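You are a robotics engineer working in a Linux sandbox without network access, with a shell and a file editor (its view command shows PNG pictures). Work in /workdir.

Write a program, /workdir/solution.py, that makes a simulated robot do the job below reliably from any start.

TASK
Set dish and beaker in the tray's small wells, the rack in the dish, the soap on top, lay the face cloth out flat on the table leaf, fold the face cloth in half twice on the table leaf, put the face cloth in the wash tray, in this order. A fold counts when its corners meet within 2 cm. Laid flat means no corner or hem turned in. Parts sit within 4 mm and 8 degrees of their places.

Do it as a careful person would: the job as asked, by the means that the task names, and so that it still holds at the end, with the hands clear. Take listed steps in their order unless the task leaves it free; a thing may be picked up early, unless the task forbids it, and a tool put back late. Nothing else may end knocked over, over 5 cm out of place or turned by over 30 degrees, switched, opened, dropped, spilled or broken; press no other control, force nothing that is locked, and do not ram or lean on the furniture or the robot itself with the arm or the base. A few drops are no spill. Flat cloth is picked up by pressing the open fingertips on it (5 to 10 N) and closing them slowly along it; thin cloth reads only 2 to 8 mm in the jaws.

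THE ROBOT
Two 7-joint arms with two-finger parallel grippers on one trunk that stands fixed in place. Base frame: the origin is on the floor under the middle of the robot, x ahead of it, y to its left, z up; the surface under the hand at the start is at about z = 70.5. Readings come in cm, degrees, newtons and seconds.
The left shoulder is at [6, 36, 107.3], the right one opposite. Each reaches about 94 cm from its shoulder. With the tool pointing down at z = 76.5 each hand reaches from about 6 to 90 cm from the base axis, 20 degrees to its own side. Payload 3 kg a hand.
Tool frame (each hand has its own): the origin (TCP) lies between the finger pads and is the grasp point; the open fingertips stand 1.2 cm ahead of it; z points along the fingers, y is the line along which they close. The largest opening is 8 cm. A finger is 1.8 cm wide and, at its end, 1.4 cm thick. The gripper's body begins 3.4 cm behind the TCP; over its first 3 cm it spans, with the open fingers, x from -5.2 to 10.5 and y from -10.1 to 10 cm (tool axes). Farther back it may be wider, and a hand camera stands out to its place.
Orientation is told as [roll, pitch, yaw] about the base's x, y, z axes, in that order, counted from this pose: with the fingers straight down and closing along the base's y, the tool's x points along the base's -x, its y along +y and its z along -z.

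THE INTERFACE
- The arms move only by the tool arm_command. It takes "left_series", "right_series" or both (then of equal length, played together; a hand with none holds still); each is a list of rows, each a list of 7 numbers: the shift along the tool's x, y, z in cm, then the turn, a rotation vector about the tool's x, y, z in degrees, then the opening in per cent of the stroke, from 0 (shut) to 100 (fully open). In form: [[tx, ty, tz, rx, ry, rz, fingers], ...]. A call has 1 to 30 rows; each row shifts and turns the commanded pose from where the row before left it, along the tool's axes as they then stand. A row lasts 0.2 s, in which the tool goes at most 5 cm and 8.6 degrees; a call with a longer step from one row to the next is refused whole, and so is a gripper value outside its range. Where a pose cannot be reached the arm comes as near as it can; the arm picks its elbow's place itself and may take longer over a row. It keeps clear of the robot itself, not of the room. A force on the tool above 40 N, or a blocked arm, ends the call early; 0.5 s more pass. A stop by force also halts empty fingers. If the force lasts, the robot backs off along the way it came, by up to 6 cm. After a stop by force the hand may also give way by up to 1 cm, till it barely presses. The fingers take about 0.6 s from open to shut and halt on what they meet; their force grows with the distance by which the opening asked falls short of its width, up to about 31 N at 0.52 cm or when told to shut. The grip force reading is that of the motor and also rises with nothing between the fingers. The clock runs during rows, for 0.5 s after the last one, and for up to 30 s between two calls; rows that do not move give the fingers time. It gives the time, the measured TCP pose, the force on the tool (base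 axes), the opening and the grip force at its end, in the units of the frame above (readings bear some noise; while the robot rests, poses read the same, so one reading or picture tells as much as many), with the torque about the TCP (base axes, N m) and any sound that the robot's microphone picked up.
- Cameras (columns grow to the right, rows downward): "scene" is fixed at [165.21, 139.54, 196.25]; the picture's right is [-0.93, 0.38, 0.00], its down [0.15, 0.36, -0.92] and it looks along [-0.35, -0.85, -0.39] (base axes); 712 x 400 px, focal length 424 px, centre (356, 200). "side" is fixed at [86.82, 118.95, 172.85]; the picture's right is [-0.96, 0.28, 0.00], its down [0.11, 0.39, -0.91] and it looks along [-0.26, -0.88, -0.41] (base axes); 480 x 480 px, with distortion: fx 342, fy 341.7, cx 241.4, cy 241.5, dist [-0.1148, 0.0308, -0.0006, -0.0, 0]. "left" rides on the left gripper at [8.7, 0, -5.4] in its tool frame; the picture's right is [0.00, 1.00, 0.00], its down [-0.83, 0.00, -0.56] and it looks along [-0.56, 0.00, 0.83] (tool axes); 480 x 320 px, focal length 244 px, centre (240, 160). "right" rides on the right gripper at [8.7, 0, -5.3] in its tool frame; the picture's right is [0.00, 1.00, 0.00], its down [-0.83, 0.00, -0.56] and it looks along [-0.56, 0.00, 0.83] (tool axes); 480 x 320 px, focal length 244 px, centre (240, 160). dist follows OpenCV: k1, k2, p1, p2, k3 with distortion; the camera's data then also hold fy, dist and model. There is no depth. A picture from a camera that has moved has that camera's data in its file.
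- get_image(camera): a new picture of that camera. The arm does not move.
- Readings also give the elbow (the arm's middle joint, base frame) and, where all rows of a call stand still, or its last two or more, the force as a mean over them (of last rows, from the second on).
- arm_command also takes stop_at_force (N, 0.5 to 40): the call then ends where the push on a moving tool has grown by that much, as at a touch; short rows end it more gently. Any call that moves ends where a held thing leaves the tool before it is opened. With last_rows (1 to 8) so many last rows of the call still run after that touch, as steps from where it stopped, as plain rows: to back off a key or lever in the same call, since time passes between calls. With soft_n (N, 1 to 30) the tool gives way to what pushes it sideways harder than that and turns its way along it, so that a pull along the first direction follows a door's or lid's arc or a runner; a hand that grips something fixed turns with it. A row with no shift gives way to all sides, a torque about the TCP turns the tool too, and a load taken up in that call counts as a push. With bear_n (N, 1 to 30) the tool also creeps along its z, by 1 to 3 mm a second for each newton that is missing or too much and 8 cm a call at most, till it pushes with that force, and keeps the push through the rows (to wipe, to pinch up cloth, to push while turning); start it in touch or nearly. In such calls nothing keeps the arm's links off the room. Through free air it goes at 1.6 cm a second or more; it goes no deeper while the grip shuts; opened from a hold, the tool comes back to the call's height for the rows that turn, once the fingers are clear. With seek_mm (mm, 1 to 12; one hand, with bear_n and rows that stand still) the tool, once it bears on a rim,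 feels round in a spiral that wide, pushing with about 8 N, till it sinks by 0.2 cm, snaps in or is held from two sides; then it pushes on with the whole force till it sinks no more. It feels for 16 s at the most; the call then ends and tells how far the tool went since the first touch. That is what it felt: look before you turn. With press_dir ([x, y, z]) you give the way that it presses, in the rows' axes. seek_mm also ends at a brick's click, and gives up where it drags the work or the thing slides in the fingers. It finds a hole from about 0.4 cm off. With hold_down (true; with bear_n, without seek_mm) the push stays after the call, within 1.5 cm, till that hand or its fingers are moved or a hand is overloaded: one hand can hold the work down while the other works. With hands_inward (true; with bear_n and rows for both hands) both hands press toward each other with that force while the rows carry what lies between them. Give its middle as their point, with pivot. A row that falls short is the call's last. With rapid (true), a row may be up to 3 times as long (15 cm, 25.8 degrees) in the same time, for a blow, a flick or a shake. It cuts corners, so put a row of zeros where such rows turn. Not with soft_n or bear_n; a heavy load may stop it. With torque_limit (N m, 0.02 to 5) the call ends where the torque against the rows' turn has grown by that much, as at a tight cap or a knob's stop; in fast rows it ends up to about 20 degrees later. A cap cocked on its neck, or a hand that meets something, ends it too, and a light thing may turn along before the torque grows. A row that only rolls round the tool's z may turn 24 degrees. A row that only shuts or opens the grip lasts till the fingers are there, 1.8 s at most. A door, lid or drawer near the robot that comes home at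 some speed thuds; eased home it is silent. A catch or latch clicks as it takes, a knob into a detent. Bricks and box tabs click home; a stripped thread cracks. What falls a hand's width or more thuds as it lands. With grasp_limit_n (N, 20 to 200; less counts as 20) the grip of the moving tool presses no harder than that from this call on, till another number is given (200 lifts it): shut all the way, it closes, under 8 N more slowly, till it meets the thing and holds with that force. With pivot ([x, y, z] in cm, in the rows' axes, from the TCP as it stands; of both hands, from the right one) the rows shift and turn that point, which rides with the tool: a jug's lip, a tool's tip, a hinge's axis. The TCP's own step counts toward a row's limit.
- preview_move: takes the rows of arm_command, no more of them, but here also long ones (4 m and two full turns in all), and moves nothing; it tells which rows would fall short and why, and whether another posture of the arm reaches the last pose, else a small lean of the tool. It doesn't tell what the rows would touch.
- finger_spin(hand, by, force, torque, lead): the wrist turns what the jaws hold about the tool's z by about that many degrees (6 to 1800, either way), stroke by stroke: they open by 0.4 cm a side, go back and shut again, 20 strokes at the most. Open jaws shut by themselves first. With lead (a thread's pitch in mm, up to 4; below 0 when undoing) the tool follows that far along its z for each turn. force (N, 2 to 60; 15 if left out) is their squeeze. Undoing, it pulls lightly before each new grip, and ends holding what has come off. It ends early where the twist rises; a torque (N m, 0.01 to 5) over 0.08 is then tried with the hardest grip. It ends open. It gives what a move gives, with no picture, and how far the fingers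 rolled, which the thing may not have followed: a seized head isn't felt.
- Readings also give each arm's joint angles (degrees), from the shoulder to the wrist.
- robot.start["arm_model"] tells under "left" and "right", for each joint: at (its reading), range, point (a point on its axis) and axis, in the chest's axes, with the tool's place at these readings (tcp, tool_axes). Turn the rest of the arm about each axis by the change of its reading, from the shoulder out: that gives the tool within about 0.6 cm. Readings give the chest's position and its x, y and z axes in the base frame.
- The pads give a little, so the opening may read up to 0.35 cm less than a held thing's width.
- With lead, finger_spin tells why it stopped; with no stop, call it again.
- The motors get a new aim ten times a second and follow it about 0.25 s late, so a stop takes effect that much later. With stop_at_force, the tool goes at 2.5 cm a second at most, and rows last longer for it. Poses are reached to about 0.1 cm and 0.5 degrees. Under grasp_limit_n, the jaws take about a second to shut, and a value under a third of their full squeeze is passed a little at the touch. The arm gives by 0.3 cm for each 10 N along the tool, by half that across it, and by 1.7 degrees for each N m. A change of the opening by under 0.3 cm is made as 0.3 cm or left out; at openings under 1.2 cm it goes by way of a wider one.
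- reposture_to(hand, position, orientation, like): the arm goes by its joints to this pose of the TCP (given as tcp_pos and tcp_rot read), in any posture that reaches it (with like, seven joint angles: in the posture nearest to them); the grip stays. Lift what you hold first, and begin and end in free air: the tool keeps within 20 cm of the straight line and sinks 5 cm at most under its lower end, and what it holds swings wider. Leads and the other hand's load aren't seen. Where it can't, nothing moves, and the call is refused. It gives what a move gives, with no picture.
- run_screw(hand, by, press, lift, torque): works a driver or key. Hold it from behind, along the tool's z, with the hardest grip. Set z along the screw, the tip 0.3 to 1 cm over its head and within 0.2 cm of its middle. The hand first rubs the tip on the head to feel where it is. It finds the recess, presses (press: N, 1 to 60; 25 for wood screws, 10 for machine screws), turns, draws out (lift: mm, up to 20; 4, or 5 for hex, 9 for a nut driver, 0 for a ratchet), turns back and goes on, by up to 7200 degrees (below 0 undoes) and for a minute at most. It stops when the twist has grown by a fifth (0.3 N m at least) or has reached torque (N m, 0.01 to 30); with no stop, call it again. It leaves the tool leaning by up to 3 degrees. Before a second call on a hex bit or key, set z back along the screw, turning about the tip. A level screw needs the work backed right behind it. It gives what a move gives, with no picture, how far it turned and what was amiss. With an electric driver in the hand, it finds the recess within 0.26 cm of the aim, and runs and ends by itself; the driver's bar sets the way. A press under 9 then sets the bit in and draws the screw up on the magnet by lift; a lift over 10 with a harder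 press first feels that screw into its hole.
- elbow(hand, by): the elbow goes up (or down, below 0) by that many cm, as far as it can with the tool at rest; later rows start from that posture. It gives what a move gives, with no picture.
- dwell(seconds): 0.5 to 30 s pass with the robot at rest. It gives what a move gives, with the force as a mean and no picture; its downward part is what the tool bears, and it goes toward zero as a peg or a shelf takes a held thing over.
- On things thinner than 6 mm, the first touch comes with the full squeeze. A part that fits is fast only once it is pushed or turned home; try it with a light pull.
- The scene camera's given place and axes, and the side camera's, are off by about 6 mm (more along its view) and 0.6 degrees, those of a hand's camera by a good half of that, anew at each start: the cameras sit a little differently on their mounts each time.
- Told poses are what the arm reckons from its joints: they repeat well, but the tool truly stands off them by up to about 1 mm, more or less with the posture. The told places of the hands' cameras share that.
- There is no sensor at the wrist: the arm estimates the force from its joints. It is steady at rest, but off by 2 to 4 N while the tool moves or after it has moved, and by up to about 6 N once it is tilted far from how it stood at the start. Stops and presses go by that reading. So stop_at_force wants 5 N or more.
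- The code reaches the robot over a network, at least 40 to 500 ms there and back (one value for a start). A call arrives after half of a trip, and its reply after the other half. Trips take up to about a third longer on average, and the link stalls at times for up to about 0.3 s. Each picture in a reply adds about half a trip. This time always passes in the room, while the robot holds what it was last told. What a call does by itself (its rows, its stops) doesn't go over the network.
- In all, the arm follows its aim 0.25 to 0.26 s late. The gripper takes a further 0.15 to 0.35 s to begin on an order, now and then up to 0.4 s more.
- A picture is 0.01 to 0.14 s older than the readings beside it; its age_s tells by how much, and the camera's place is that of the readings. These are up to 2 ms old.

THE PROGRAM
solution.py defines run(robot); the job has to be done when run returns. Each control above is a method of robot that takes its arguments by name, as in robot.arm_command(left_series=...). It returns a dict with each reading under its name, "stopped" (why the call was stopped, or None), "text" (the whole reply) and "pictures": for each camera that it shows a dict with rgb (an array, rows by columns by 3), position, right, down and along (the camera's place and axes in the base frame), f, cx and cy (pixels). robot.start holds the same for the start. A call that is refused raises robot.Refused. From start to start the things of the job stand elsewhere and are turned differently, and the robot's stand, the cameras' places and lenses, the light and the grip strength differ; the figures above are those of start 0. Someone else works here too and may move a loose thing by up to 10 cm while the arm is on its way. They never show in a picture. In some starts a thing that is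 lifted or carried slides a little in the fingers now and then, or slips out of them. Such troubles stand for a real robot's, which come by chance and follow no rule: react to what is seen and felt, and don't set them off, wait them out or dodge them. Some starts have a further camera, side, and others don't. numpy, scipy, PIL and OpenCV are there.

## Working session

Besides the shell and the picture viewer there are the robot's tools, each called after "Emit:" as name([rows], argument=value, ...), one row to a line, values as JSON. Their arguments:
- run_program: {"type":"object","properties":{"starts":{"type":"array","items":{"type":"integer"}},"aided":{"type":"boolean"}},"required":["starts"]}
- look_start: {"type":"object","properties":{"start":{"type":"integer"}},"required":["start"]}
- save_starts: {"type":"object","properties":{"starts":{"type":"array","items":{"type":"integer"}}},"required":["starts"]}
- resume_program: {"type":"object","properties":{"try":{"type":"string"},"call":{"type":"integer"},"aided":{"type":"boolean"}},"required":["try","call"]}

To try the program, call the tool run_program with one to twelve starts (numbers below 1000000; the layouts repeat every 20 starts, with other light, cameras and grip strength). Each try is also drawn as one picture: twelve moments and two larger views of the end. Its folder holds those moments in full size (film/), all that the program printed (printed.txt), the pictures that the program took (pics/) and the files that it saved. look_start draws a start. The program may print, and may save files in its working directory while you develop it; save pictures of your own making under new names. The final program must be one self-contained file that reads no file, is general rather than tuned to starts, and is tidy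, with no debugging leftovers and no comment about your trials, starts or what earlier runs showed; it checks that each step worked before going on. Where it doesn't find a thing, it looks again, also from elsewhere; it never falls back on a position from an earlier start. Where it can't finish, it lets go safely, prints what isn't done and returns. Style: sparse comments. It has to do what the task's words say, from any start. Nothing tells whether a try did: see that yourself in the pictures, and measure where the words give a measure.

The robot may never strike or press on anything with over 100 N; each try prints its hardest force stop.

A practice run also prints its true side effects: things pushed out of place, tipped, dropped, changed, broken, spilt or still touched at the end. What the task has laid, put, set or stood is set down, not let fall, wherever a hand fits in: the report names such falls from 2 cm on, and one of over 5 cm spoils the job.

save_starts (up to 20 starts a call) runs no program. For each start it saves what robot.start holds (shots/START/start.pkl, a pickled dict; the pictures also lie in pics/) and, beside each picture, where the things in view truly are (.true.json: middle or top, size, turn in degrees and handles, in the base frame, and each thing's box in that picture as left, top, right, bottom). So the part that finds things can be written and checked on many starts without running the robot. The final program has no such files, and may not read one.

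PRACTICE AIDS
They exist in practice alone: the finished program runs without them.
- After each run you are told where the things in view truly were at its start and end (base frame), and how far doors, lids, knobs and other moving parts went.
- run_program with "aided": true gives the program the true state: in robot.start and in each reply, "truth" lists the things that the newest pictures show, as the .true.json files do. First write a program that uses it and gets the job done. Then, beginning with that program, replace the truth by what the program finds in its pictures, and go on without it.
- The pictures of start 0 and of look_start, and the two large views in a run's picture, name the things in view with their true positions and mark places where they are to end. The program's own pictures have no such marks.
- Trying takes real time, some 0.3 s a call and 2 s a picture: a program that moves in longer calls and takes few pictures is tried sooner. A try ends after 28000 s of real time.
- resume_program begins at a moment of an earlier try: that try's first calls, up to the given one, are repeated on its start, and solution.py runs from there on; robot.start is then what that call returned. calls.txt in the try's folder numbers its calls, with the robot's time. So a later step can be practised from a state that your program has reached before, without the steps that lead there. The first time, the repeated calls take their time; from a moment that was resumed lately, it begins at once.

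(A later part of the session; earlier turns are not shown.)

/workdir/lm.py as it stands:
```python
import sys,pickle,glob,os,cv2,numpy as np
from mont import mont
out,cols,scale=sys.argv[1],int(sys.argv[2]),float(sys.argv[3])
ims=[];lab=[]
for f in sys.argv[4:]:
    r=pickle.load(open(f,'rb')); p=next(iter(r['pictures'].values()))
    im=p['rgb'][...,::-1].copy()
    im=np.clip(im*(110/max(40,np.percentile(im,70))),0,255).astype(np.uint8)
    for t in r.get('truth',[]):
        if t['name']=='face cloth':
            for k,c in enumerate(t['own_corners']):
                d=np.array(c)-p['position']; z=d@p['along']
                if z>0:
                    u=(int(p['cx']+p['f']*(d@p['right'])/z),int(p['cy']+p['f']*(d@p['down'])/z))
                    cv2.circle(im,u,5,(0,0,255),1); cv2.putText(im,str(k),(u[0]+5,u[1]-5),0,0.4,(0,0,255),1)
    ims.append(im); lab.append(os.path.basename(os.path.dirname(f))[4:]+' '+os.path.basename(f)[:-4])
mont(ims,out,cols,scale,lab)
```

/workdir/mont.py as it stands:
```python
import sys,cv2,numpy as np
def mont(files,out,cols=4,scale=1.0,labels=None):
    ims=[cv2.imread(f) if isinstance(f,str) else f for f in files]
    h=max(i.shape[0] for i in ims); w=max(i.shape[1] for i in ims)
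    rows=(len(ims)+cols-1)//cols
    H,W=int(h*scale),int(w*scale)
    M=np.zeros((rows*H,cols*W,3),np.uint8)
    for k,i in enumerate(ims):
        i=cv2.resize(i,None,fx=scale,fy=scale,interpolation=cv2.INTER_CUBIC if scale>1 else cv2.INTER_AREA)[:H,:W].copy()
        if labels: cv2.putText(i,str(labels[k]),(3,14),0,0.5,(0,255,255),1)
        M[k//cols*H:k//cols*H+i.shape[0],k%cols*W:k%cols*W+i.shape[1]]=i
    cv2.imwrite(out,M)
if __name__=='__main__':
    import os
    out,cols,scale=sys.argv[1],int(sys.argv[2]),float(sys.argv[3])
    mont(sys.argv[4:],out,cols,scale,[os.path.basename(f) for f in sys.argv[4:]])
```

Emit:
run_program(starts=[54,55,56,57,58,59,60,63,64,65,68,73], aided=true)

```text
start 54: the program ran to its end; ended at 438 s after 241 calls; force stops 0; side effects: none; picture: runs/046_start54/film.png
truly, at the start (base frame, cm): soap dish middle [59.4, 19.8, 71.7], turned -93.0 degrees; soap rack middle [61.3, 4.8, 71.3], turned -71.0 degrees; bar of soap middle [52.0, 3.2, 71.6], turned -102.0 degrees; beaker middle [49.9, 18.7, 74.5], turned -73.0 degrees; face cloth middle [35.4, 5.5, 72.5], its own corners [[30.0, 17.6, 70.8], [27.6, 6.6, 70.9], [41.9, -8.5, 70.8], [34.7, 14.8, 73.7]], 35% lying open; table leaf top [45.5, -9.5, 70.5], turned -90.0 degrees; wash tray top [40.5, 36.5, 71.1], turned -90.0 degrees; wash tray middle [44.5, 36.5, 71.5], turned -90.0 degrees; cotton wipe middle [74.0, -13.3, 70.7], its own corners [[69.9, -18.3, 70.6], [76.4, -18.9, 70.8], [78.1, -8.2, 70.6], [71.5, -7.6, 70.7]], 100% lying open
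truly, at the end (base frame, cm): soap dish middle [54.8, 40.5, 72.3], turned -90.0 degrees; soap rack middle [54.8, 40.5, 73.1], turned -90.0 degrees; bar of soap middle [54.9, 40.6, 75.0], turned -91.0 degrees; beaker middle [54.9, 30.8, 75.1], turned -67.0 degrees; face cloth middle [40.5, 36.7, 72.5], its own corners [[33.7, 29.4, 72.5], [33.4, 30.3, 73.1], [32.5, 30.2, 71.4], [33.5, 29.8, 72.0]], 25% lying open; table leaf top [45.5, -9.5, 70.5], turned -90.0 degrees; wash tray top [40.5, 36.5, 71.1], turned -90.0 degrees; wash tray middle [44.5, 36.5, 71.5], turned -90.0 degrees; cotton wipe middle [72.0, -42.5, 73.1], its own corners [[71.8, -46.7, 72.9], [75.9, -41.5, 72.9], [76.0, -41.3, 73.4], [72.0, -46.5, 73.2]], 58% lying open; cotton wipe middle [71.7, -42.3, 72.6], its own corners [[71.8, -38.0, 72.5], [67.8, -43.2, 72.5], [67.6, -43.5, 72.8], [71.7, -38.3, 72.8]], 58% lying open; cotton wipe middle [72.0, -42.5, 72.0], its own corners [[71.9, -46.7, 71.8], [75.9, -41.5, 71.8], [76.0, -41.3, 72.1], [72.0, -46.5, 72.1]], 58% lying open; cotton wipe middle [71.6, -42.4, 71.5], its own corners [[71.7, -38.2, 71.4], [67.7, -43.3, 71.3], [67.5, -43.6, 71.6], [71.6, -38.4, 71.7]], 58% lying open; cotton wipe middle [71.9, -42.6, 71.0], its own corners [[71.8, -46.8, 70.8], [75.8, -41.6, 70.8], [76.0, -41.4, 71.1], [72.0, -46.6, 71.1]], 58% lying open; small drawer middle [73.4, -43.7, 71.9], turned -128.0 degrees
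find rack [52.3 14.2 70.5] 102 0
done 426.6 1655

start 55: the program ran to its end; ended at 483 s after 213 calls; force stops 0; side effects: none; picture: runs/046_start55/film.png
truly, at the start (base frame, cm): soap dish middle [58.6, -0.4, 71.7], turned -90.0 degrees; soap rack middle [51.9, -11.9, 71.3], turned -145.0 degrees; bar of soap middle [46.8, -29.6, 71.6], turned -32.0 degrees; beaker middle [49.5, 0.1, 74.5], turned -99.0 degrees; face cloth middle [38.1, -7.1, 72.3], its own corners [[34.3, 2.1, 70.8], [29.9, -9.1, 71.0], [42.4, -21.5, 70.8], [42.7, 5.2, 73.5]], 38% lying open; table leaf top [45.5, -29.5, 70.5], turned -90.0 degrees; wash tray top [40.5, 16.5, 71.1], turned -90.0 degrees; wash tray middle [44.5, 16.5, 71.5], turned -90.0 degrees; cotton wipe middle [74.0, -33.3, 70.7], its own corners [[69.9, -38.3, 70.6], [76.4, -39.0, 70.8], [78.0, -28.3, 70.6], [71.5, -27.6, 70.7]], 100% lying open; cotton wipe middle [77.6, -45.3, 72.6], its own corners [[78.0, -49.6, 72.4], [81.3, -43.8, 72.4], [81.4, -43.5, 72.6], [78.2, -49.3, 72.7]], 57% lying open; cotton wipe middle [77.2, -45.1, 72.1], its own corners [[76.7, -40.9, 72.1], [73.5, -46.7, 72.0], [73.4, -46.9, 72.2], [76.6, -41.1, 72.4]], 57% lying open; cotton wipe middle [77.5, -45.4, 71.5], its own corners [[78.1, -49.6, 71.4], [81.2, -43.8, 71.3], [81.3, -43.6, 71.6], [78.2, -49.4, 71.6]], 57% lying open; cotton wipe middle [77.2, -45.2, 71.0], its own corners [[76.7, -41.0, 70.9], [73.5, -46.8, 70.8], [73.4, -47.0, 71.1], [76.6, -41.2, 71.1]], 57% lying open; small drawer middle [79.2, -46.2, 71.9], turned -119.0 degrees
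truly, at the end (base frame, cm): soap dish middle [54.8, 20.6, 72.3], turned -90.0 degrees; soap rack middle [54.8, 20.5, 73.1], turned -90.0 degrees; bar of soap middle [54.8, 20.6, 75.0], turned -90.0 degrees; beaker middle [54.8, 10.7, 75.1], turned -99.0 degrees; face cloth middle [40.4, 16.7, 72.4], its own corners [[33.7, 10.2, 73.9], [33.0, 9.8, 71.5], [33.1, 9.8, 72.1], [33.6, 9.1, 72.6]], 25% lying open; table leaf top [45.5, -29.5, 70.5], turned -90.0 degrees; wash tray top [40.4, 16.5, 71.1], turned -90.0 degrees; cotton wipe middle [72.0, -62.5, 73.1], its own corners [[71.8, -66.7, 72.9], [75.9, -61.5, 72.9], [76.0, -61.3, 73.4], [72.0, -66.5, 73.2]], 58% lying open; cotton wipe middle [71.7, -62.3, 72.6], its own corners [[71.8, -58.1, 72.5], [67.7, -63.2, 72.5], [67.6, -63.5, 72.8], [71.7, -58.3, 72.8]], 58% lying open; cotton wipe middle [72.0, -62.5, 72.0], its own corners [[71.8, -66.8, 71.8], [75.9, -61.6, 71.8], [76.0, -61.4, 72.1], [72.0, -66.5, 72.1]], 58% lying open; cotton wipe middle [71.6, -62.4, 71.5], its own corners [[71.7, -58.2, 71.4], [67.7, -63.4, 71.3], [67.5, -63.6, 71.6], [71.5, -58.4, 71.7]], 58% lying open; cotton wipe middle [71.9, -62.6, 71.0], its own corners [[71.8, -66.8, 70.8], [75.8, -61.6, 70.8], [76.0, -61.4, 71.1], [71.9, -66.6, 71.1]], 58% lying open
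done 468.9 1532

start 56: the program ran to its end; ended at 562 s after 288 calls; force stops 0; side effects: none; picture: runs/046_start56/film.png
truly, at the start (base frame, cm): soap dish middle [63.8, 8.6, 71.7], turned -84.0 degrees; soap rack middle [58.2, -10.7, 71.3], turned 25.0 degrees; bar of soap middle [55.5, 0.0, 71.6], turned -90.0 degrees; beaker middle [55.6, 10.5, 74.5], turned -99.0 degrees; face cloth middle [40.7, 2.2, 72.4], its own corners [[35.5, 14.7, 70.8], [32.6, 2.7, 71.0], [46.1, -7.8, 70.8], [38.6, 13.4, 73.6]], 37% lying open; table leaf top [50.5, -19.5, 70.5], turned -90.0 degrees; wash tray top [45.5, 26.5, 71.1], turned -90.0 degrees; wash tray middle [49.5, 26.5, 71.5], turned -90.0 degrees; cotton wipe middle [79.0, -23.3, 70.7], its own corners [[74.9, -28.3, 70.6], [81.4, -29.0, 70.8], [83.0, -18.3, 70.6], [76.5, -17.6, 70.7]], 100% lying open
truly, at the end (base frame, cm): soap dish middle [59.9, 30.6, 72.3], turned -90.0 degrees; soap rack middle [59.9, 30.5, 73.1], turned 90.0 degrees; bar of soap middle [59.9, 30.6, 75.0], turned -90.0 degrees; beaker middle [59.9, 20.8, 75.1], turned -94.0 degrees; face cloth middle [47.1, -23.0, 71.5], its own corners [[49.4, -7.7, 70.8], [51.0, -32.2, 71.0], [38.9, -28.2, 71.1], [41.3, -7.1, 70.8]], 48% lying open; table leaf top [50.5, -19.5, 70.5], turned -90.0 degrees; wash tray top [45.5, 26.5, 71.1], turned -90.0 degrees; wash tray middle [49.5, 26.5, 71.5], turned -90.0 degrees
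find dish [65.   2.9 70.5] 95 0
Stopped: dev time cap. Not done: lay the face cloth flat, fold it once, fold it again, put it in the tray.

start 57: the program ran to its end; ended at 371 s after 202 calls; force stops 0; side effects: none; picture: runs/046_start57/film.png
truly, at the start (base frame, cm): soap dish middle [63.6, 13.9, 71.7], turned -79.0 degrees; soap rack middle [55.4, -6.8, 71.3], turned -66.0 degrees; bar of soap middle [55.0, 10.8, 71.6], turned -87.0 degrees; beaker middle [53.4, 19.1, 74.5], turned -94.0 degrees; face cloth middle [39.9, 5.1, 72.4], its own corners [[37.0, 15.6, 70.8], [32.0, 6.1, 70.8], [43.0, -9.4, 70.8], [41.7, 15.4, 73.7]], 35% lying open; table leaf top [50.5, -9.5, 70.5], turned -90.0 degrees; wash tray top [45.5, 36.5, 71.1], turned -90.0 degrees; wash tray middle [49.5, 36.5, 71.5], turned -90.0 degrees; cotton wipe middle [79.0, -13.3, 70.7], its own corners [[74.9, -18.3, 70.6], [81.4, -19.0, 70.8], [83.0, -8.3, 70.6], [76.5, -7.6, 70.7]], 100% lying open; cotton wipe middle [82.6, -25.3, 72.6], its own corners [[83.1, -29.6, 72.4], [86.3, -23.8, 72.4], [86.4, -23.5, 72.6], [83.2, -29.3, 72.7]], 57% lying open; cotton wipe middle [82.2, -25.1, 72.1], its own corners [[81.7, -20.9, 72.1], [78.5, -26.7, 72.0], [78.4, -26.9, 72.2], [81.6, -21.1, 72.4]], 57% lying open; cotton wipe middle [82.5, -25.4, 71.5], its own corners [[83.1, -29.6, 71.4], [86.2, -23.8, 71.3], [86.3, -23.6, 71.6], [83.2, -29.4, 71.6]], 57% lying open; cotton wipe middle [82.2, -25.2, 71.0], its own corners [[81.7, -21.0, 70.9], [78.5, -26.8, 70.8], [78.4, -27.0, 71.1], [81.6, -21.2, 71.1]], 57% lying open; small drawer middle [84.2, -26.2, 71.9], turned -119.0 degrees; cotton wipe middle [81.9, -34.8, 73.1], its own corners [[81.9, -39.1, 72.9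], [85.7, -33.7, 72.9], [85.9, -33.5, 73.2], [82.1, -38.9, 73.2]], 57% lying open; cotton wipe middle [81.6, -34.6, 72.6], its own corners [[81.6, -30.4, 72.6], [77.7, -35.7, 72.4], [77.6, -36.0, 72.7], [81.5, -30.6, 72.9]], 58% lying open
truly, at the end (base frame, cm): soap dish middle [59.9, 40.5, 72.3], turned -90.0 degrees; soap rack middle [59.9, 40.4, 73.1], turned -90.0 degrees; bar of soap middle [59.9, 40.6, 75.0], turned -90.0 degrees; beaker middle [59.9, 30.8, 75.1], turned -100.0 degrees; face cloth middle [45.5, 36.7, 72.4], its own corners [[38.7, 30.4, 74.0], [38.3, 29.7, 71.4], [38.0, 29.7, 72.1], [38.7, 28.9, 72.6]], 26% lying open; table leaf top [50.5, -9.5, 70.5], turned -90.0 degrees; wash tray top [45.5, 36.5, 71.1], turned -90.0 degrees; wash tray middle [49.5, 36.5, 71.5], turned -90.0 degrees
done 359.6 1326

start 58: the program ran to its end; ended at 325 s after 200 calls; force stops 0; side effects: none; picture: runs/046_start58/film.png
truly, at the start (base frame, cm): soap dish middle [71.0, 5.3, 71.7], turned 93.0 degrees; soap rack middle [66.1, -4.7, 71.3], turned -9.0 degrees; bar of soap middle [56.3, -18.1, 71.6], turned 59.0 degrees; beaker middle [60.2, 8.7, 74.5], turned -89.0 degrees; face cloth middle [46.1, 2.7, 72.4], its own corners [[40.5, 15.1, 70.8], [38.2, 3.2, 70.8], [48.8, -11.7, 70.8], [51.8, 14.0, 73.4]], 38% lying open; table leaf top [55.5, -19.5, 70.5], turned -90.0 degrees; wash tray top [50.5, 26.5, 71.1], turned -90.0 degrees; wash tray middle [54.5, 26.5, 71.5], turned -90.0 degrees; cotton wipe middle [84.0, -23.3, 70.7], its own corners [[79.9, -28.3, 70.6], [86.4, -29.0, 70.8], [88.0, -18.3, 70.6], [81.5, -17.6, 70.7]], 100% lying open
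truly, at the end (base frame, cm): soap dish middle [64.9, 30.5, 72.3], turned 90.0 degrees; soap rack middle [64.9, 30.5, 73.1], turned -90.0 degrees; bar of soap middle [64.8, 30.6, 75.0], turned 90.0 degrees; beaker middle [65.0, 20.8, 75.1], turned -83.0 degrees; face cloth middle [50.3, 26.8, 72.4], its own corners [[43.3, 20.5, 73.8], [43.1, 20.0, 71.5], [42.9, 19.8, 72.0], [43.4, 19.2, 72.6]], 26% lying open; table leaf top [55.5, -19.5, 70.5], turned -90.0 degrees; wash tray top [50.5, 26.5, 71.1], turned -90.0 degrees; wash tray middle [54.5, 26.5, 71.5], turned -90.0 degrees
done 314.1 1281

start 59: the program ran to its end; ended at 610 s after 324 calls; force stops 1, the hardest at 40 N; side effects: none; picture: runs/046_start59/film.png
truly, at the start (base frame, cm): soap dish middle [79.4, 11.2, 71.7], turned -81.0 degrees; soap rack middle [71.9, -17.9, 71.3], turned -87.0 degrees; bar of soap middle [70.2, 4.5, 71.6], turned -90.0 degrees; beaker middle [66.9, 15.1, 74.5], turned -103.0 degrees; face cloth middle [58.2, -1.0, 72.4], its own corners [[51.2, 11.3, 70.8], [49.9, -1.4, 70.8], [64.6, -15.4, 70.8], [58.2, 7.5, 71.9]], 37% lying open; table leaf top [65.5, -14.5, 70.5], turned -90.0 degrees; wash tray top [60.5, 31.5, 71.1], turned -90.0 degrees; wash tray middle [64.5, 31.5, 71.5], turned -90.0 degrees
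truly, at the end (base frame, cm): soap dish middle [75.0, 35.5, 72.3], turned -90.0 degrees; soap rack middle [75.0, 35.6, 73.1], turned 90.0 degrees; bar of soap middle [75.0, 35.6, 75.0], turned -90.0 degrees; beaker middle [74.9, 25.7, 75.1], turned -104.0 degrees; face cloth middle [66.0, -3.7, 70.8], its own corners [[80.7, 10.9, 71.5], [81.1, -18.0, 71.0], [51.8, -18.6, 71.3], [51.6, 11.2, 70.8]], 97% lying open; table leaf top [65.5, -14.5, 70.5], turned -90.0 degrees; wash tray top [60.5, 31.5, 71.1], turned -90.0 degrees; wash tray middle [64.5, 31.5, 71.5], turned -90.0 degrees
Stopped: dev time cap. Not done: lay the face cloth flat, fold it once, fold it again, put it in the tray.

start 60: the program ran to its end; ended at 257 s after 110 calls; force stops 8, the hardest at 59 N; side effects: wt beaker is still touched; picture: runs/046_start60/film.png
truly, at the start (base frame, cm): soap dish middle [74.4, 4.2, 71.7], turned -24.0 degrees; soap rack middle [69.2, -13.2, 71.3], turned 6.0 degrees; bar of soap middle [65.1, 5.9, 71.6], turned -90.0 degrees; beaker middle [71.6, 15.9, 74.5], turned -96.0 degrees; face cloth middle [51.2, 6.8, 72.8], its own corners [[47.7, 18.6, 70.8], [44.6, 8.2, 70.8], [53.2, -7.0, 70.8], [50.4, 17.5, 72.0]], 26% lying open; table leaf top [60.5, -14.5, 70.5], turned -90.0 degrees; wash tray top [55.5, 31.5, 71.1], turned -90.0 degrees; wash tray middle [59.5, 31.5, 71.5], turned -90.0 degrees
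truly, at the end (base frame, cm): soap dish middle [56.2, 31.5, 72.3], turned -94.0 degrees; soap rack middle [69.2, -13.2, 71.3], turned 6.0 degrees; bar of soap middle [65.1, 5.9, 71.6], turned -90.0 degrees; beaker middle [42.1, 58.6, 95.2], turned 168.0 degrees; face cloth middle [51.2, 6.8, 72.8], its own corners [[47.7, 18.6, 70.8], [44.6, 8.2, 70.8], [53.2, -7.0, 70.8], [50.4, 17.5, 72.0]], 26% lying open; table leaf top [60.5, -14.5, 70.5], turned -90.0 degrees; wash tray top [55.4, 31.5, 71.1], turned -90.0 degrees; wash tray middle [59.4, 31.5, 71.5], turned -90.0 degrees
find dish [55.7 31.6 71.1] 90 0
find dish [55.8 31.6 71.1] 90 0
find dish [55.8 31.6 71.1] 90 0
find dish [55.8 31.6 71.1] 90 0
find dish [55.8 31.6 71.1] 89 0
find dish [55.9 31.6 71.1] 88 0
find dish [56.  31.6 71.1] 88 0
find dish [56.1 31.6 71.1] 87 0
find dish [56.1 31.6 71.1] 86 0
Stopped: the dish could not be seated. Not done: seat the dish, seat the beaker, seat the rack, seat the soap, lay the face cloth flat, fold it once, fold it again, put it in the tray.

start 63: the program ran to its end; ended at 403 s after 228 calls; force stops 0; side effects: none; picture: runs/046_start63/film.png
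truly, at the start (base frame, cm): soap dish middle [73.6, 12.7, 71.7], turned -96.0 degrees; soap rack middle [72.3, -0.4, 71.3], turned 49.0 degrees; bar of soap middle [62.0, -13.4, 71.6], turned -15.0 degrees; beaker middle [62.5, 16.0, 74.5], turned -84.0 degrees; face cloth middle [50.9, 0.8, 72.8], its own corners [[46.2, 12.4, 70.8], [44.0, 1.2, 71.0], [53.9, -13.6, 70.8], [46.4, 9.8, 74.9]], 26% lying open; table leaf top [60.5, -14.5, 70.5], turned -90.0 degrees; wash tray top [55.5, 31.5, 71.1], turned -90.0 degrees; wash tray middle [59.5, 31.5, 71.5], turned -90.0 degrees; cotton wipe middle [89.0, -18.3, 70.7], its own corners [[84.9, -23.3, 70.6], [91.4, -24.0, 70.8], [93.0, -13.3, 70.6], [86.5, -12.6, 70.7]], 100% lying open; cotton wipe middle [92.6, -30.3, 72.6], its own corners [[93.1, -34.6, 72.4], [96.3, -28.8, 72.4], [96.4, -28.5, 72.6], [93.2, -34.3, 72.7]], 57% lying open; cotton wipe middle [92.2, -30.1, 72.1], its own corners [[91.7, -25.9, 72.1], [88.5, -31.7, 72.0], [88.4, -31.9, 72.2], [91.6, -26.1, 72.4]], 57% lying open; cotton wipe middle [92.5, -30.4, 71.5], its own corners [[93.1, -34.6, 71.4], [96.2, -28.8, 71.3], [96.3, -28.6, 71.6], [93.2, -34.4, 71.6]], 57% lying open; cotton wipe middle [92.2, -30.2, 71.0], its own corners [[91.7, -26.0, 70.9], [88.5, -31.8, 70.8], [88.4, -32.0, 71.1], [91.6, -26.2, 71.1]], 57% lying open; cotton wipe middle [91.9, -39.8, 73.1], its own corners [[91.9, -44.1, 72.9], [95.7, -38.7, 72.9], [95.9, -38.5, 73.2], [92.1, -43.9, 73.2]], 57% lying open; cotton wipe middle [87.0, -47.5, 73.1], its own corners [[86.8, -51.7, 72.9], [90.9, -46.5, 72.9], [91.0, -46.3, 73.4], [87.0, -51.5, 73.2]], 58% lying open; cotton wipe middle [91.6, -39.6, 72.6], its own corners [[91.6, -35.4, 72.6], [87.7, -40.7, 72.4],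 [87.6, -41.0, 72.7], [91.5, -35.6, 72.9]], 58% lying open
truly, at the end (base frame, cm): soap dish middle [70.0, 35.5, 72.3], turned -90.0 degrees; soap rack middle [70.0, 35.4, 73.1], turned 90.0 degrees; bar of soap middle [70.0, 35.6, 75.0], turned -90.0 degrees; beaker middle [69.9, 25.8, 75.1], turned -78.0 degrees; face cloth middle [55.5, 31.6, 72.4], its own corners [[49.2, 24.2, 72.5], [47.9, 25.7, 73.9], [47.5, 24.5, 71.4], [48.6, 24.6, 72.1]], 26% lying open; table leaf top [60.5, -14.5, 70.5], turned -90.0 degrees; wash tray top [55.5, 31.5, 71.1], turned -90.0 degrees; wash tray middle [59.5, 31.5, 71.5], turned -90.0 degrees
done 391.1 1663

start 64: the program ran to its end; ended at 483 s after 268 calls; force stops 0; side effects: none; picture: runs/046_start64/film.png
truly, at the start (base frame, cm): soap dish middle [69.0, -5.7, 71.7], turned -103.0 degrees; soap rack middle [66.1, -28.9, 71.3], turned 17.0 degrees; bar of soap middle [60.0, -15.1, 71.6], turned -104.0 degrees; beaker middle [56.9, 0.9, 74.5], turned -102.0 degrees; face cloth middle [45.9, -8.1, 72.9], its own corners [[41.3, 4.1, 70.8], [39.1, -6.8, 70.8], [49.2, -21.7, 70.8], [44.8, 1.6, 75.7]], 27% lying open; table leaf top [55.5, -29.5, 70.5], turned -90.0 degrees; wash tray top [50.5, 16.5, 71.1], turned -90.0 degrees; wash tray middle [54.5, 16.5, 71.5], turned -90.0 degrees
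truly, at the end (base frame, cm): soap dish middle [65.0, 20.7, 72.3], turned -90.0 degrees; soap rack middle [65.0, 20.7, 73.1], turned -89.0 degrees; bar of soap middle [65.1, 20.7, 75.0], turned -90.0 degrees; beaker middle [65.0, 10.8, 75.1], turned -102.0 degrees; face cloth middle [50.5, 16.9, 72.4], its own corners [[43.9, 10.4, 73.8], [43.1, 10.0, 71.4], [43.3, 9.7, 72.1], [43.8, 9.2, 72.6]], 26% lying open; table leaf top [55.5, -29.5, 70.5], turned -90.0 degrees; wash tray top [50.6, 16.6, 71.1], turned -90.0 degrees
done 473.0 1901

start 65: the program ran to its end; ended at 467 s after 259 calls; force stops 0; side effects: none; picture: runs/046_start65/film.png
truly, at the start (base frame, cm): soap dish middle [69.0, 9.4, 71.7], turned -94.0 degrees; soap rack middle [67.4, -9.7, 71.3], turned -87.0 degrees; bar of soap middle [59.8, -10.7, 71.6], turned -98.0 degrees; beaker middle [60.5, 9.2, 74.5], turned -98.0 degrees; face cloth middle [47.4, -3.1, 72.5], its own corners [[42.3, 8.6, 70.8], [39.1, -3.6, 71.0], [51.5, -17.1, 70.8], [49.4, 6.2, 71.6]], 34% lying open; table leaf top [55.5, -19.5, 70.5], turned -90.0 degrees; wash tray top [50.5, 26.5, 71.1], turned -90.0 degrees; wash tray middle [54.5, 26.5, 71.5], turned -90.0 degrees; cotton wipe middle [84.0, -23.3, 70.7], its own corners [[79.9, -28.3, 70.6], [86.4, -29.0, 70.8], [88.0, -18.3, 70.6], [81.5, -17.6, 70.7]], 100% lying open
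truly, at the end (base frame, cm): soap dish middle [64.9, 30.4, 72.3], turned -90.0 degrees; soap rack middle [65.0, 30.3, 73.1], turned 90.0 degrees; bar of soap middle [65.0, 30.4, 75.0], turned -90.0 degrees; beaker middle [65.0, 20.7, 75.1], turned -103.0 degrees; face cloth middle [50.4, 26.8, 72.4], its own corners [[43.0, 20.7, 73.9], [43.1, 19.9, 71.4], [43.1, 20.0, 72.0], [43.1, 19.3, 72.6]], 25% lying open; table leaf top [55.5, -19.5, 70.5], turned -90.0 degrees; wash tray top [50.6, 26.5, 71.1], turned -90.0 degrees; wash tray middle [54.6, 26.5, 71.5], turned -90.0 degrees
done 457.1 1863

start 68: the program ran to its end; ended at 584 s after 318 calls; force stops 0; side effects: none; picture: runs/046_start68/film.png
truly, at the start (base frame, cm): soap dish middle [72.7, -0.2, 71.7], turned -91.0 degrees; soap rack middle [71.3, -20.7, 71.3], turned 31.0 degrees; bar of soap middle [64.5, -8.9, 71.6], turned -95.0 degrees; beaker middle [64.8, 5.9, 74.5], turned -94.0 degrees; face cloth middle [49.4, -3.6, 72.9], its own corners [[46.4, 7.7, 70.8], [42.6, -2.7, 71.0], [52.3, -17.3, 70.8], [44.3, 3.3, 74.5]], 25% lying open; table leaf top [60.5, -24.5, 70.5], turned -90.0 degrees; wash tray top [55.5, 21.5, 71.1], turned -90.0 degrees; wash tray middle [59.5, 21.5, 71.5], turned -90.0 degrees; cotton wipe middle [89.0, -28.3, 70.7], its own corners [[84.9, -33.3, 70.6], [91.4, -34.0, 70.8], [93.0, -23.3, 70.6], [86.5, -22.6, 70.7]], 100% lying open
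truly, at the end (base frame, cm): soap dish middle [69.9, 25.4, 72.3], turned -90.0 degrees; soap rack middle [69.8, 25.5, 73.1], turned -90.0 degrees; bar of soap middle [69.9, 25.6, 75.0], turned -90.0 degrees; beaker middle [69.9, 15.7, 75.1], turned -89.0 degrees; face cloth middle [53.9, -13.6, 71.2], its own corners [[47.5, -28.6, 71.6], [46.6, -28.3, 71.5], [46.6, 1.5, 70.9], [46.8, 1.0, 72.1]], 52% lying open; table leaf top [60.5, -24.5, 70.5], turned -90.0 degrees; wash tray top [55.6, 21.5, 71.1], turned -90.0 degrees
find rack [ 73.3 -27.1  70.5] 41 0
Stopped: dev time cap. Not done: fold it once, fold it again, put it in the tray.

start 73: the program ran to its end; ended at 449 s after 243 calls; force stops 0; side effects: none; picture: runs/046_start73/film.png
truly, at the start (base frame, cm): soap dish middle [59.4, -0.6, 71.7], turned -80.0 degrees; soap rack middle [43.1, -28.0, 71.3], turned -179.0 degrees; bar of soap middle [55.2, -10.6, 71.6], turned -14.0 degrees; beaker middle [47.3, -0.5, 74.5], turned -101.0 degrees; face cloth middle [35.7, -7.6, 72.5], its own corners [[32.5, 2.8, 70.8], [27.8, -7.3, 71.0], [39.8, -22.0, 70.8], [36.3, 2.8, 70.8]], 35% lying open; table leaf top [45.5, -29.5, 70.5], turned -90.0 degrees; wash tray top [40.5, 16.5, 71.1], turned -90.0 degrees; cotton wipe middle [74.0, -33.3, 70.7], its own corners [[69.9, -38.3, 70.6], [76.4, -39.0, 70.8], [78.0, -28.3, 70.6], [71.5, -27.6, 70.7]], 100% lying open; wash tray middle [44.5, 16.5, 71.5], turned -90.0 degrees; cotton wipe middle [77.6, -45.3, 72.6], its own corners [[78.0, -49.6, 72.4], [81.3, -43.8, 72.4], [81.4, -43.5, 72.6], [78.2, -49.3, 72.7]], 57% lying open; cotton wipe middle [77.2, -45.1, 72.1], its own corners [[76.7, -40.9, 72.1], [73.5, -46.7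, 72.0], [73.4, -46.9, 72.2], [76.6, -41.1, 72.4]], 57% lying open; cotton wipe middle [77.5, -45.4, 71.5], its own corners [[78.1, -49.6, 71.4], [81.2, -43.8, 71.3], [81.3, -43.6, 71.6], [78.2, -49.4, 71.6]], 57% lying open; cotton wipe middle [77.2, -45.2, 71.0], its own corners [[76.7, -41.0, 70.9], [73.5, -46.8, 70.8], [73.4, -47.0, 71.1], [76.6, -41.2, 71.1]], 57% lying open; small drawer middle [79.2, -46.2, 71.9], turned -119.0 degrees; cotton wipe middle [76.9, -54.8, 73.1], its own corners [[76.9, -59.1, 72.9], [80.7, -53.7, 72.9], [80.9, -53.5, 73.2], [77.1, -58.9, 73.2]], 57% lying open; cotton wipe middle [82.4, -48.1, 73.2], its own corners [[83.0, -52.3, 73.4], [86.1, -46.5, 73.0], [86.2, -46.2, 73.3], [83.1, -52.1, 73.6]], 58% lying open
truly, at the end (base frame, cm): soap dish middle [54.9, 20.5, 72.3], turned -90.0 degrees; soap rack middle [54.9, 20.4, 73.1], turned -90.0 degrees; bar of soap middle [55.0, 20.6, 75.0], turned -90.0 degrees; beaker middle [54.9, 10.7, 75.1], turned -109.0 degrees; face cloth middle [40.9, 16.8, 72.4], its own corners [[34.8, 9.1, 72.5], [33.6, 10.1, 73.3], [33.6, 9.3, 71.4], [34.3, 9.5, 72.0]], 26% lying open; table leaf top [45.5, -29.5, 70.5], turned -90.0 degrees; wash tray top [40.5, 16.5, 71.1], turned -90.0 degrees; cotton wipe middle [72.0, -62.5, 73.1], its own corners [[71.8, -66.7, 72.9], [75.9, -61.5, 72.9], [76.0, -61.3, 73.4], [72.0, -66.5, 73.2]], 58% lying open; cotton wipe middle [71.7, -62.3, 72.6], its own corners [[71.8, -58.1, 72.5], [67.7, -63.2, 72.5], [67.6, -63.5, 72.8], [71.7, -58.3, 72.8]], 58% lying open; cotton wipe middle [72.0, -62.5, 72.0], its own corners [[71.8, -66.8, 71.8], [75.9, -61.6, 71.8], [76.0, -61.4, 72.1], [72.0, -66.5, 72.1]], 58% lying open; cotton wipe middle [71.6, -62.4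, 71.5], its own corners [[71.7, -58.2, 71.4], [67.7, -63.4, 71.3], [67.5, -63.6, 71.6], [71.5, -58.4, 71.7]], 58% lying open; cotton wipe middle [71.9, -62.6, 71.0], its own corners [[71.8, -66.8, 70.8], [75.8, -61.6, 70.8], [76.0, -61.4, 71.1], [71.9, -66.6, 71.1]], 58% lying open
done 438.0 1799
```

```bash
cd /workdir && python3 sumr.py 046 2>&1 | cut -c1-900; python3 f2.py 046; grep -H '## pat' runs/046*/log.txt | cut -c15-16,25-150 | tr -d ' ' | sed 's/##pat/ /'
```

```text
046_start54 /35 L /38 P /52 L 0/98 F1 1/52[1.3] F2 2/27[1.6] pat pat pat pat 2/27[1.6] ST 3/25[1.4]
046_start55 /39 P /54 L 0/97 F1 1/51[0.9] F2 2/27[1.4] pat pat pat pat 2/27[1.4] ST 3/25[1.1]
046_start56 /37 P /49 L 0/97 F1 /47 /47 L /51 P /54 L /51 P /56 L /51 P /57 L /50 P /57 SH
046_start57 /35 P /58 L 0/97 F1 1/51[1.0] F2 2/27[1.5] pat pat pat pat 2/27[1.6] ST 3/26[1.5]
046_start58 /38 P /63 L 0/97 F1 1/51[0.8] F2 2/26[1.3] pat pat pat pat 2/26[1.3] ST 3/26[1.3]
046_start59 /38 P /54 P /76 L 0/98 F1 1/51[0.6] F2 /34 /34 P /34 L /38 P /39 MISS L /55 P /69 L 0/98 L
046_start60 
046_start63 /26 P /44 P /59 L /96 L 0/96 F1 1/53[1.1] F2 2/27[2.0] pat pat pat pat 2/27[2.1] ST 3/26[2.0]
046_start64 /27 P /39 MISS MISS P /40 L /79 L 0/97 L 0/99 F1 1/52[0.9] F2 2/27[1.3] pat pat pat pat 2/27[1.3] ST 3/26[1.2]
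046_start65 /34 P /52 P /80 L /98 L 0/97 L 0/96 F1 1/51[0.5] F2 2/26[1.4] pat pat pat pat 2/26[1.4] ST 3/25[1.4]
046_start68 /25 P /48 MISS P /59 DROP L /24 P /25 P /25 SH /43 P /42 L /54 P /53 MISS L 0/97 L 0/98 F1
046_start73 /35 P /47 P /54 MISS L 0/97 L 0/98 F1 1/52[0.9] F2 2/27[1.6] pat pat pat pat 2/27[1.7] ST 3/26[1.6]
54 n54 L[-0.3,-1.0] R[1.2,-0.6] z1.3 fin0.7 g0.84/0.8 lag[4.6,6.5] in[1.2,-1.0] out[0.8,0.2,1.7] r0.2 a232 2
55 n47 L[-0.6,-0.7] R[0.3,-0.3] z1.4 fin0.6 g0.82/0.7 lag[4.1,6.1] in[0.7,-1.2] out[1.1,0.0,2.3] r0.2 a230 2
57 n45 L[-0.8,-0.6] R[0.1,-0.2] z1.2 fin0.7 g0.87/0.71 lag[4.4,5.8] in[0.6,-1.1] out[0.8,0.4,2.4] r2.0 a230 2
58 n45 L[-0.5,-0.6] R[0.0,-0.4] z1.3 fin0.6 g0.81/0.69 lag[6.6,7.7] in[0.4,-1.1] out[0.4,0.2,2.2] r0.0 a233 2
59 n50 L[-0.5,-0.4] R[0.1,-0.3] z1.2 fin0.8 g0.72/0.38 lag[6.5,15.1] in[1.1,-0.8] out[-4.6,15.1,-0.2] r21.3 a293 N
63 n52 L[0.1,-0.8] R[1.1,-0.2] z1.1 fin0.3 g0.81/0.78 lag[5.0,7.7] in[1.8,-0.6] out[0.6,1.0,2.5] r1.3 a232 2
64 n58 L[-0.6,-0.7] R[0.5,-0.4] z1.3 fin0.5 g0.90/0.74 lag[5.6,6.8] in[0.8,-1.0] out[1.0,0.2,2.2] r0.7 a230 2
65 n58 L[-0.4,-0.3] R[0.3,0.0] z1.3 fin0.5 g0.83/0.75 lag[7.1,7.8] in[0.1,-0.9] out[0.2,0.5,2.4] r0.6 a227 2
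73 n54 L[0.5,-0.7] R[0.8,-0.2] z1.1 fin0.8 g0.87/0.81 lag[5.3,7.7] in[1.1,-0.7] out[0.1,0.5,1.8] r0.2 a231 2
54: before[[1.1,-0.6,0.6],[1.2,-1.0,1.1],[0.8,0.2,1.7]]
54: cr3.01.444.8[[1.1,-0.6,0.6],[1.2,-1.0,1.1],[0.8,0.2,1.7]]
54: hem3.01.34.4[[1.1,-0.7,0.5],[1.2,-1.0,1.1],[0.7,0.2,1.7]]
54: c23.01.52.9[[1.2,-0.7,0.6],[1.3,-1.0,1.1],[0.8,0.2,1.7]]
55: before[[0.1,-0.3,0.5],[0.7,-1.2,1.1],[1.1,0.0,2.3]]
55: hem3.01.63.0[[0.1,-0.3,0.5],[0.7,-1.2,1.1],[1.0,0.0,2.3]]
55: c23.01.185.5[[0.2,-0.3,0.5],[0.8,-1.2,1.1],[1.0,0.1,2.3]]
55: c53.01.395.8[[0.2,-0.4,0.5],[0.8,-1.2,1.1],[1.0,0.0,2.3]]
57: before[[0.0,-0.3,0.6],[0.6,-1.1,1.1],[0.8,0.4,2.4]]
57: c50.61.45.0[[-0.1,-0.3,0.6],[0.6,-1.1,1.1],[0.7,0.4,2.5]]
57: cr0.61.543.4[[-0.1,-0.3,0.6],[0.6,-1.1,1.1],[0.7,0.4,2.5]]
57: hem0.61.654.4[[0.0,-0.2,0.6],[0.6,-1.1,1.1],[0.6,0.5,2.4]]
58: before[[-0.1,-0.4,0.6],[0.4,-1.1,1.1],[0.4,0.2,2.2]]
58: cr0.61.345.1[[-0.1,-0.4,0.6],[0.4,-1.1,1.1],[0.4,0.2,2.2]]
58: hem0.61.365.8[[-0.1,-0.3,0.6],[0.4,-1.0,1.1],[0.3,0.3,2.2]]
58: c20.61.333.5[[-0.1,-0.4,0.5],[0.3,-1.1,1.1],[0.3,0.2,2.2]]
63: before[[1.1,-0.2,0.7],[1.8,-0.6,1.1],[0.6,1.0,2.5]]
63: hem3.01.255.0[[1.2,-0.3,0.7],[1.8,-0.6,1.1],[0.6,1.0,2.6]]
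63: c23.01.086.4[[1.1,-0.2,0.7],[1.8,-0.6,1.1],[0.5,1.0,2.5]]
63: c53.01.424.4[[1.1,-0.2,0.8],[1.7,-0.6,1.1],[0.5,1.1,2.6]]
64: before[[0.3,-0.5,0.6],[0.8,-1.0,1.2],[1.0,0.2,2.2]]
64: c20.61.256.1[[0.3,-0.5,0.6],[0.8,-1.0,1.1],[1.0,0.2,2.3]]
64: c50.61.255.7[[0.3,-0.5,0.6],[0.8,-1.0,1.2],[1.0,0.2,2.4]]
64: cr0.61.214.6[[0.3,-0.5,0.6],[0.8,-1.0,1.2],[1.0,0.2,2.4]]
65: before[[0.2,0.0,0.6],[0.1,-0.9,1.2],[0.2,0.5,2.4]]
65: c50.61.355.9[[0.2,0.0,0.6],[0.1,-1.0,1.2],[0.2,0.4,2.5]]
65: cr0.61.374.9[[0.2,0.0,0.6],[0.1,-1.0,1.2],[0.2,0.4,2.5]]
65: hem0.61.345.4[[0.2,0.0,0.6],[0.1,-0.9,1.2],[0.1,0.5,2.5]]
73: before[[0.7,-0.3,0.6],[1.1,-0.7,1.1],[0.1,0.5,1.8]]
73: c50.61.583.7[[0.7,-0.3,0.6],[1.1,-0.7,1.1],[0.1,0.5,1.8]]
73: cr0.61.654.0[[0.7,-0.3,0.6],[1.1,-0.7,1.1],[0.1,0.5,1.8]]
73: hem0.61.385.0[[0.7,-0.3,0.6],[1.1,-0.7,1.1],[0.0,0.6,1.8]]
```

```bash
cd /workdir && grep -n '' runs/046_start60/log.txt | sed -n '17,85p' | cut -c1-230; python3 lm.py v/a.png 3 0.9 runs/046_start60/L01[0-5]*.pkl
```

```text
17:survey ('tray', [59.44, 31.57, 70.5], 0.2) ('dish', [74.44, 4.3, 70.5], 156.5) ('beaker', [71.51, 16.05, 70.5], 7.1) ('rack', [69.25, -13.08, 70.5], 6.3) ('soap', [65.0, 6.01, 70.5], 90.2)
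18:  t40 travel-move 15  ('l', [71.57, 16.03, 85.53], [0.1, 0.1, -82.8], [0.7, 0.3, -1.1], 8.0) ('r', [39.91, -51.98, 99.87], [0.1, 0.0, 0.1], [-0.9, 2.8, 0.1], 8.0) 
19:look 8 left shift_part-pick 
20:  t42 pick-move 4  ('l', [71.58, 16.07, 81.46], [0.1, 0.1, -82.8], [-0.4, 0.6, -1.0], 6.59) 
21:look 9 left shift_part-pick 
22:  t44 pick-move 2  ('l', [71.55, 16.16, 81.54], [-0.1, -0.3, -82.8], [0.2, 0.6, -1.4], 6.59) 
23:  t48 <genexpr>-move 11 {'stop_at_force': 7} ('l', [71.54, 16.14, 76.19], [0.1, 0.2, -82.8], [0.4, 0.5, -1.2], 6.59) 
24:  t50 pick-grip 4  ('l', [71.55, 16.15, 76.19], [0.1, 0.1, -83.2], [0.9, 1.1, -0.9], 5.29) 
25:  t52 carry-move 4  ('l', [71.5, 16.2, 80.58], [0.1, 0.2, -83.2], [0.3, 0.1, -3.2], 5.29) 
26:  t55 carry-move 9  ('l', [54.36, 32.41, 80.75], [0.0, 0.0, -90.0], [0.2, 1.0, -0.8], 5.29) 
27:  t58 lower-move 10 {'stop_at_force': 6} ('l', [54.43, 32.44, 76.8], [0.1, 0.1, -90.0], [0.0, 0.2, 1.8], 5.29) 
28:  t60 release-grip 3  ('l', [54.45, 32.44, 76.67], [0.0, 0.1, -90.0], [1.0, 0.4, -0.3], 6.4) 
29:  t62 release-move 4  ('l', [54.39, 32.43, 80.2], [0.0, 0.1, -90.0], [2.0, -0.1, -0.7], 6.4) 
30:  t64 shift-move 3  ('l', [54.38, 32.39, 86.45], [0.0, 0.1, -90.0], [1.2, 1.0, -1.0], 8.0) 
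31:  t67 travel-move 11  ('l', [74.53, 4.38, 79.95], [0.0, 0.2, -23.3], [0.7, 0.8, -0.3], 8.0) 
32:look 10 left seat-pick 
33:  t70 pick-move 4  ('l', [74.6, 4.3, 75.97], [0.0, -0.3, -23.4], [0.7, 0.3, 0.0], 6.99) 
34:look 11 left seat-pick 
35:  t72 pick-move 2  ('l', [74.52, 4.22, 75.81], [0.0, 0.3, -22.3], [0.2, 1.0, -0.5], 6.99) 
36:  t74 <genexpr>-move 7 {'stop_at_force': 7} ('l', [74.55, 4.35, 72.72], [0.0, -0.3, -22.8], [0.2, 0.2, -0.3], 6.99) 
37:  t77 pick-grip 4  ('l', [74.53, 4.3, 72.75], [0.1, -0.3, -22.8], [0.1, 0.2, -0.4], 5.8) 
38:  t79 carry-move 4  ('l', [74.55, 4.32, 76.58], [0.1, -0.3, -22.9], [1.2, 0.5, -2.3], 5.8) 
39:  t83 carry-move 13  ('l', [69.71, 35.63, 76.43], [-0.1, -0.4, -89.7], [1.8, 0.5, -0.9], 5.8) 
40:  t85 insert-move 3 {'stop_at_force': 12} ('l', [69.73, 35.62, 75.71], [-0.1, -0.4, -89.6], [0.9, 0.2, -1.7], 5.78) 
41:look 12 left misfit-misfit 
42:misfit dish 2.15 None
43:  t87 carry-move 2  ('l', [69.67, 35.63, 77.11], [-0.1, -0.4, -89.6], [-0.6, 1.5, -2.2], 5.78) 
44:  t89 carry-move 7  ('l', [55.68, 31.57, 77.54], [-0.4, 0.1, -90.0], [3.5, -0.3, 1.4], 5.78) 
45:  t91 lower-move 17 {'stop_at_force': 6} ('l', [55.7, 31.55, 77.59], [-0.4, 0.1, -90.0], [5.2, -0.3, 1.6], 5.78) stopped in row 3 (left hand): the force on the tool changed by as much as was asked; the c
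46:  t93 lower-move 17 {'stop_at_force': 7} ('l', [55.68, 31.58, 77.61], [-0.7, 0.2, -90.0], [3.8, -0.2, 1.1], 5.78) stopped in row 3 (left hand): the force on the tool changed by as much as was asked; the c
47:  t95 release-grip 3  ('l', [55.76, 31.61, 77.78], [-1.3, 0.0, -89.9], [2.9, -0.1, 3.4], 6.78) 
48:  t97 release-move 4  ('l', [55.48, 31.62, 80.98], [-0.2, 0.0, -89.9], [0.6, 0.7, -0.3], 6.83) 
49:  t99 shift-move 2  ('l', [55.44, 31.51, 85.2], [-0.2, 0.0, -89.9], [1.3, 0.6, -0.3], 8.0) 
50:  t103 travel-move 14  ('l', [67.64, 31.55, 95.28], [0.2, 33.7, -0.1], [2.2, 0.1, -1.2], 8.0) 
51:look 13 left follow_tray-inspect 
52:  t106 travel-move 3  ('l', [63.2, 31.51, 89.19], [0.2, 33.9, -0.1], [3.4, 0.2, -0.1], 8.0) 
53:look 14 left find-inspect 
54:  t110 travel-move 11  ('l', [55.73, 31.36, 90.72], [-0.3, 12.9, -69.7], [0.5, 0.4, 0.2], 8.0) 
55:look 15 left find-inspect 
56:  t117 travel-move 24  ('l', [55.64, 31.62, 80.52], [0.0, -0.3, 90.3], [0.8, 0.1, -0.4], 8.0) 
57:look 16 left seat-pick 
58:  t120 pick-move 4  ('l', [56.55, 31.43, 79.95], [1.4, 0.6, 90.2], [1.9, 0.7, 3.9], 6.97) stopped in row 4 (left hand): the force on the tool passed its limit at 57 N (the readings
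59:  t124 travel-move 15  ('l', [62.93, 31.59, 89.24], [0.3, 33.6, 0.4], [1.5, 0.9, -2.5], 7.98) 
60:look 17 left find-inspect 
61:  t128 travel-move 11  ('l', [55.76, 31.34, 90.6], [-0.1, 13.1, -70.4], [0.7, 1.3, -1.6], 7.98) 
62:look 18 left find-inspect 
63:  t135 travel-move 24  ('l', [55.82, 31.69, 80.58], [-0.3, 0.0, 90.3], [2.2, -0.6, 0.6], 7.98) 
64:look 19 left seat-pick 
65:  t137 pick-move 4  ('l', [56.52, 31.73, 80.01], [2.0, 0.0, 89.5], [-1.6, 0.1, -3.3], 6.97) stopped in row 4 (left hand): the force on the tool passed its limit at 58 N (the readings
66:  t141 travel-move 15  ('l', [63.03, 31.66, 89.44], [-0.6, 32.1, -0.3], [0.9, -0.5, -2.3], 7.96) 
67:look 20 left find-inspect 
68:  t145 travel-move 11  ('l', [55.86, 31.33, 90.65], [-0.1, 13.3, -69.9], [0.9, 1.7, -2.0], 7.96) 
69:look 21 left find-inspect 
70:  t153 travel-move 24  ('l', [55.78, 31.57, 80.56], [0.0, 0.0, 89.7], [1.1, -0.2, 1.2], 7.94) 
71:look 22 left seat-pick 
72:  t155 pick-move 4  ('l', [56.74, 31.62, 80.24], [1.0, 0.4, 89.5], [2.3, 1.0, 3.7], 6.99) stopped in row 4 (left hand): the force on the tool passed its limit at 47 N (the readings
73:  t159 travel-move 15  ('l', [63.08, 31.69, 89.19], [0.1, 33.5, 0.1], [1.9, 0.1, -1.7], 8.0) 
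74:look 23 left find-inspect 
75:  t164 travel-move 11  ('l', [55.8, 31.28, 90.71], [0.0, 13.1, -70.3], [1.1, 0.2, -1.2], 8.0) 
76:look 24 left find-inspect 
77:  t171 travel-move 24  ('l', [55.85, 31.63, 80.56], [0.0, 0.0, 90.1], [2.5, 0.8, 2.7], 7.98) 
78:look 25 left seat-pick 
79:  t173 pick-move 4  ('l', [56.85, 31.63, 80.22], [1.1, -0.1, 90.0], [2.7, 1.5, 4.7], 6.95) stopped in row 4 (left hand): the force on the tool passed its limit at 59 N (the readings
80:  t177 travel-move 15  ('l', [63.07, 31.7, 89.08], [-0.3, 33.3, 0.1], [2.0, 1.0, -2.0], 7.98) 
81:look 26 left find-inspect 
82:  t181 travel-move 11  ('l', [55.75, 31.34, 90.71], [-0.1, 13.2, -70.5], [0.4, 1.6, -2.4], 7.98) 
83:look 27 left find-inspect 
84:  t188 travel-move 23  ('l', [55.89, 31.59, 80.59], [-0.2, 0.0, 88.9], [2.1, 1.0, 3.4], 7.96) 
85:look 28 left seat-pick 
```

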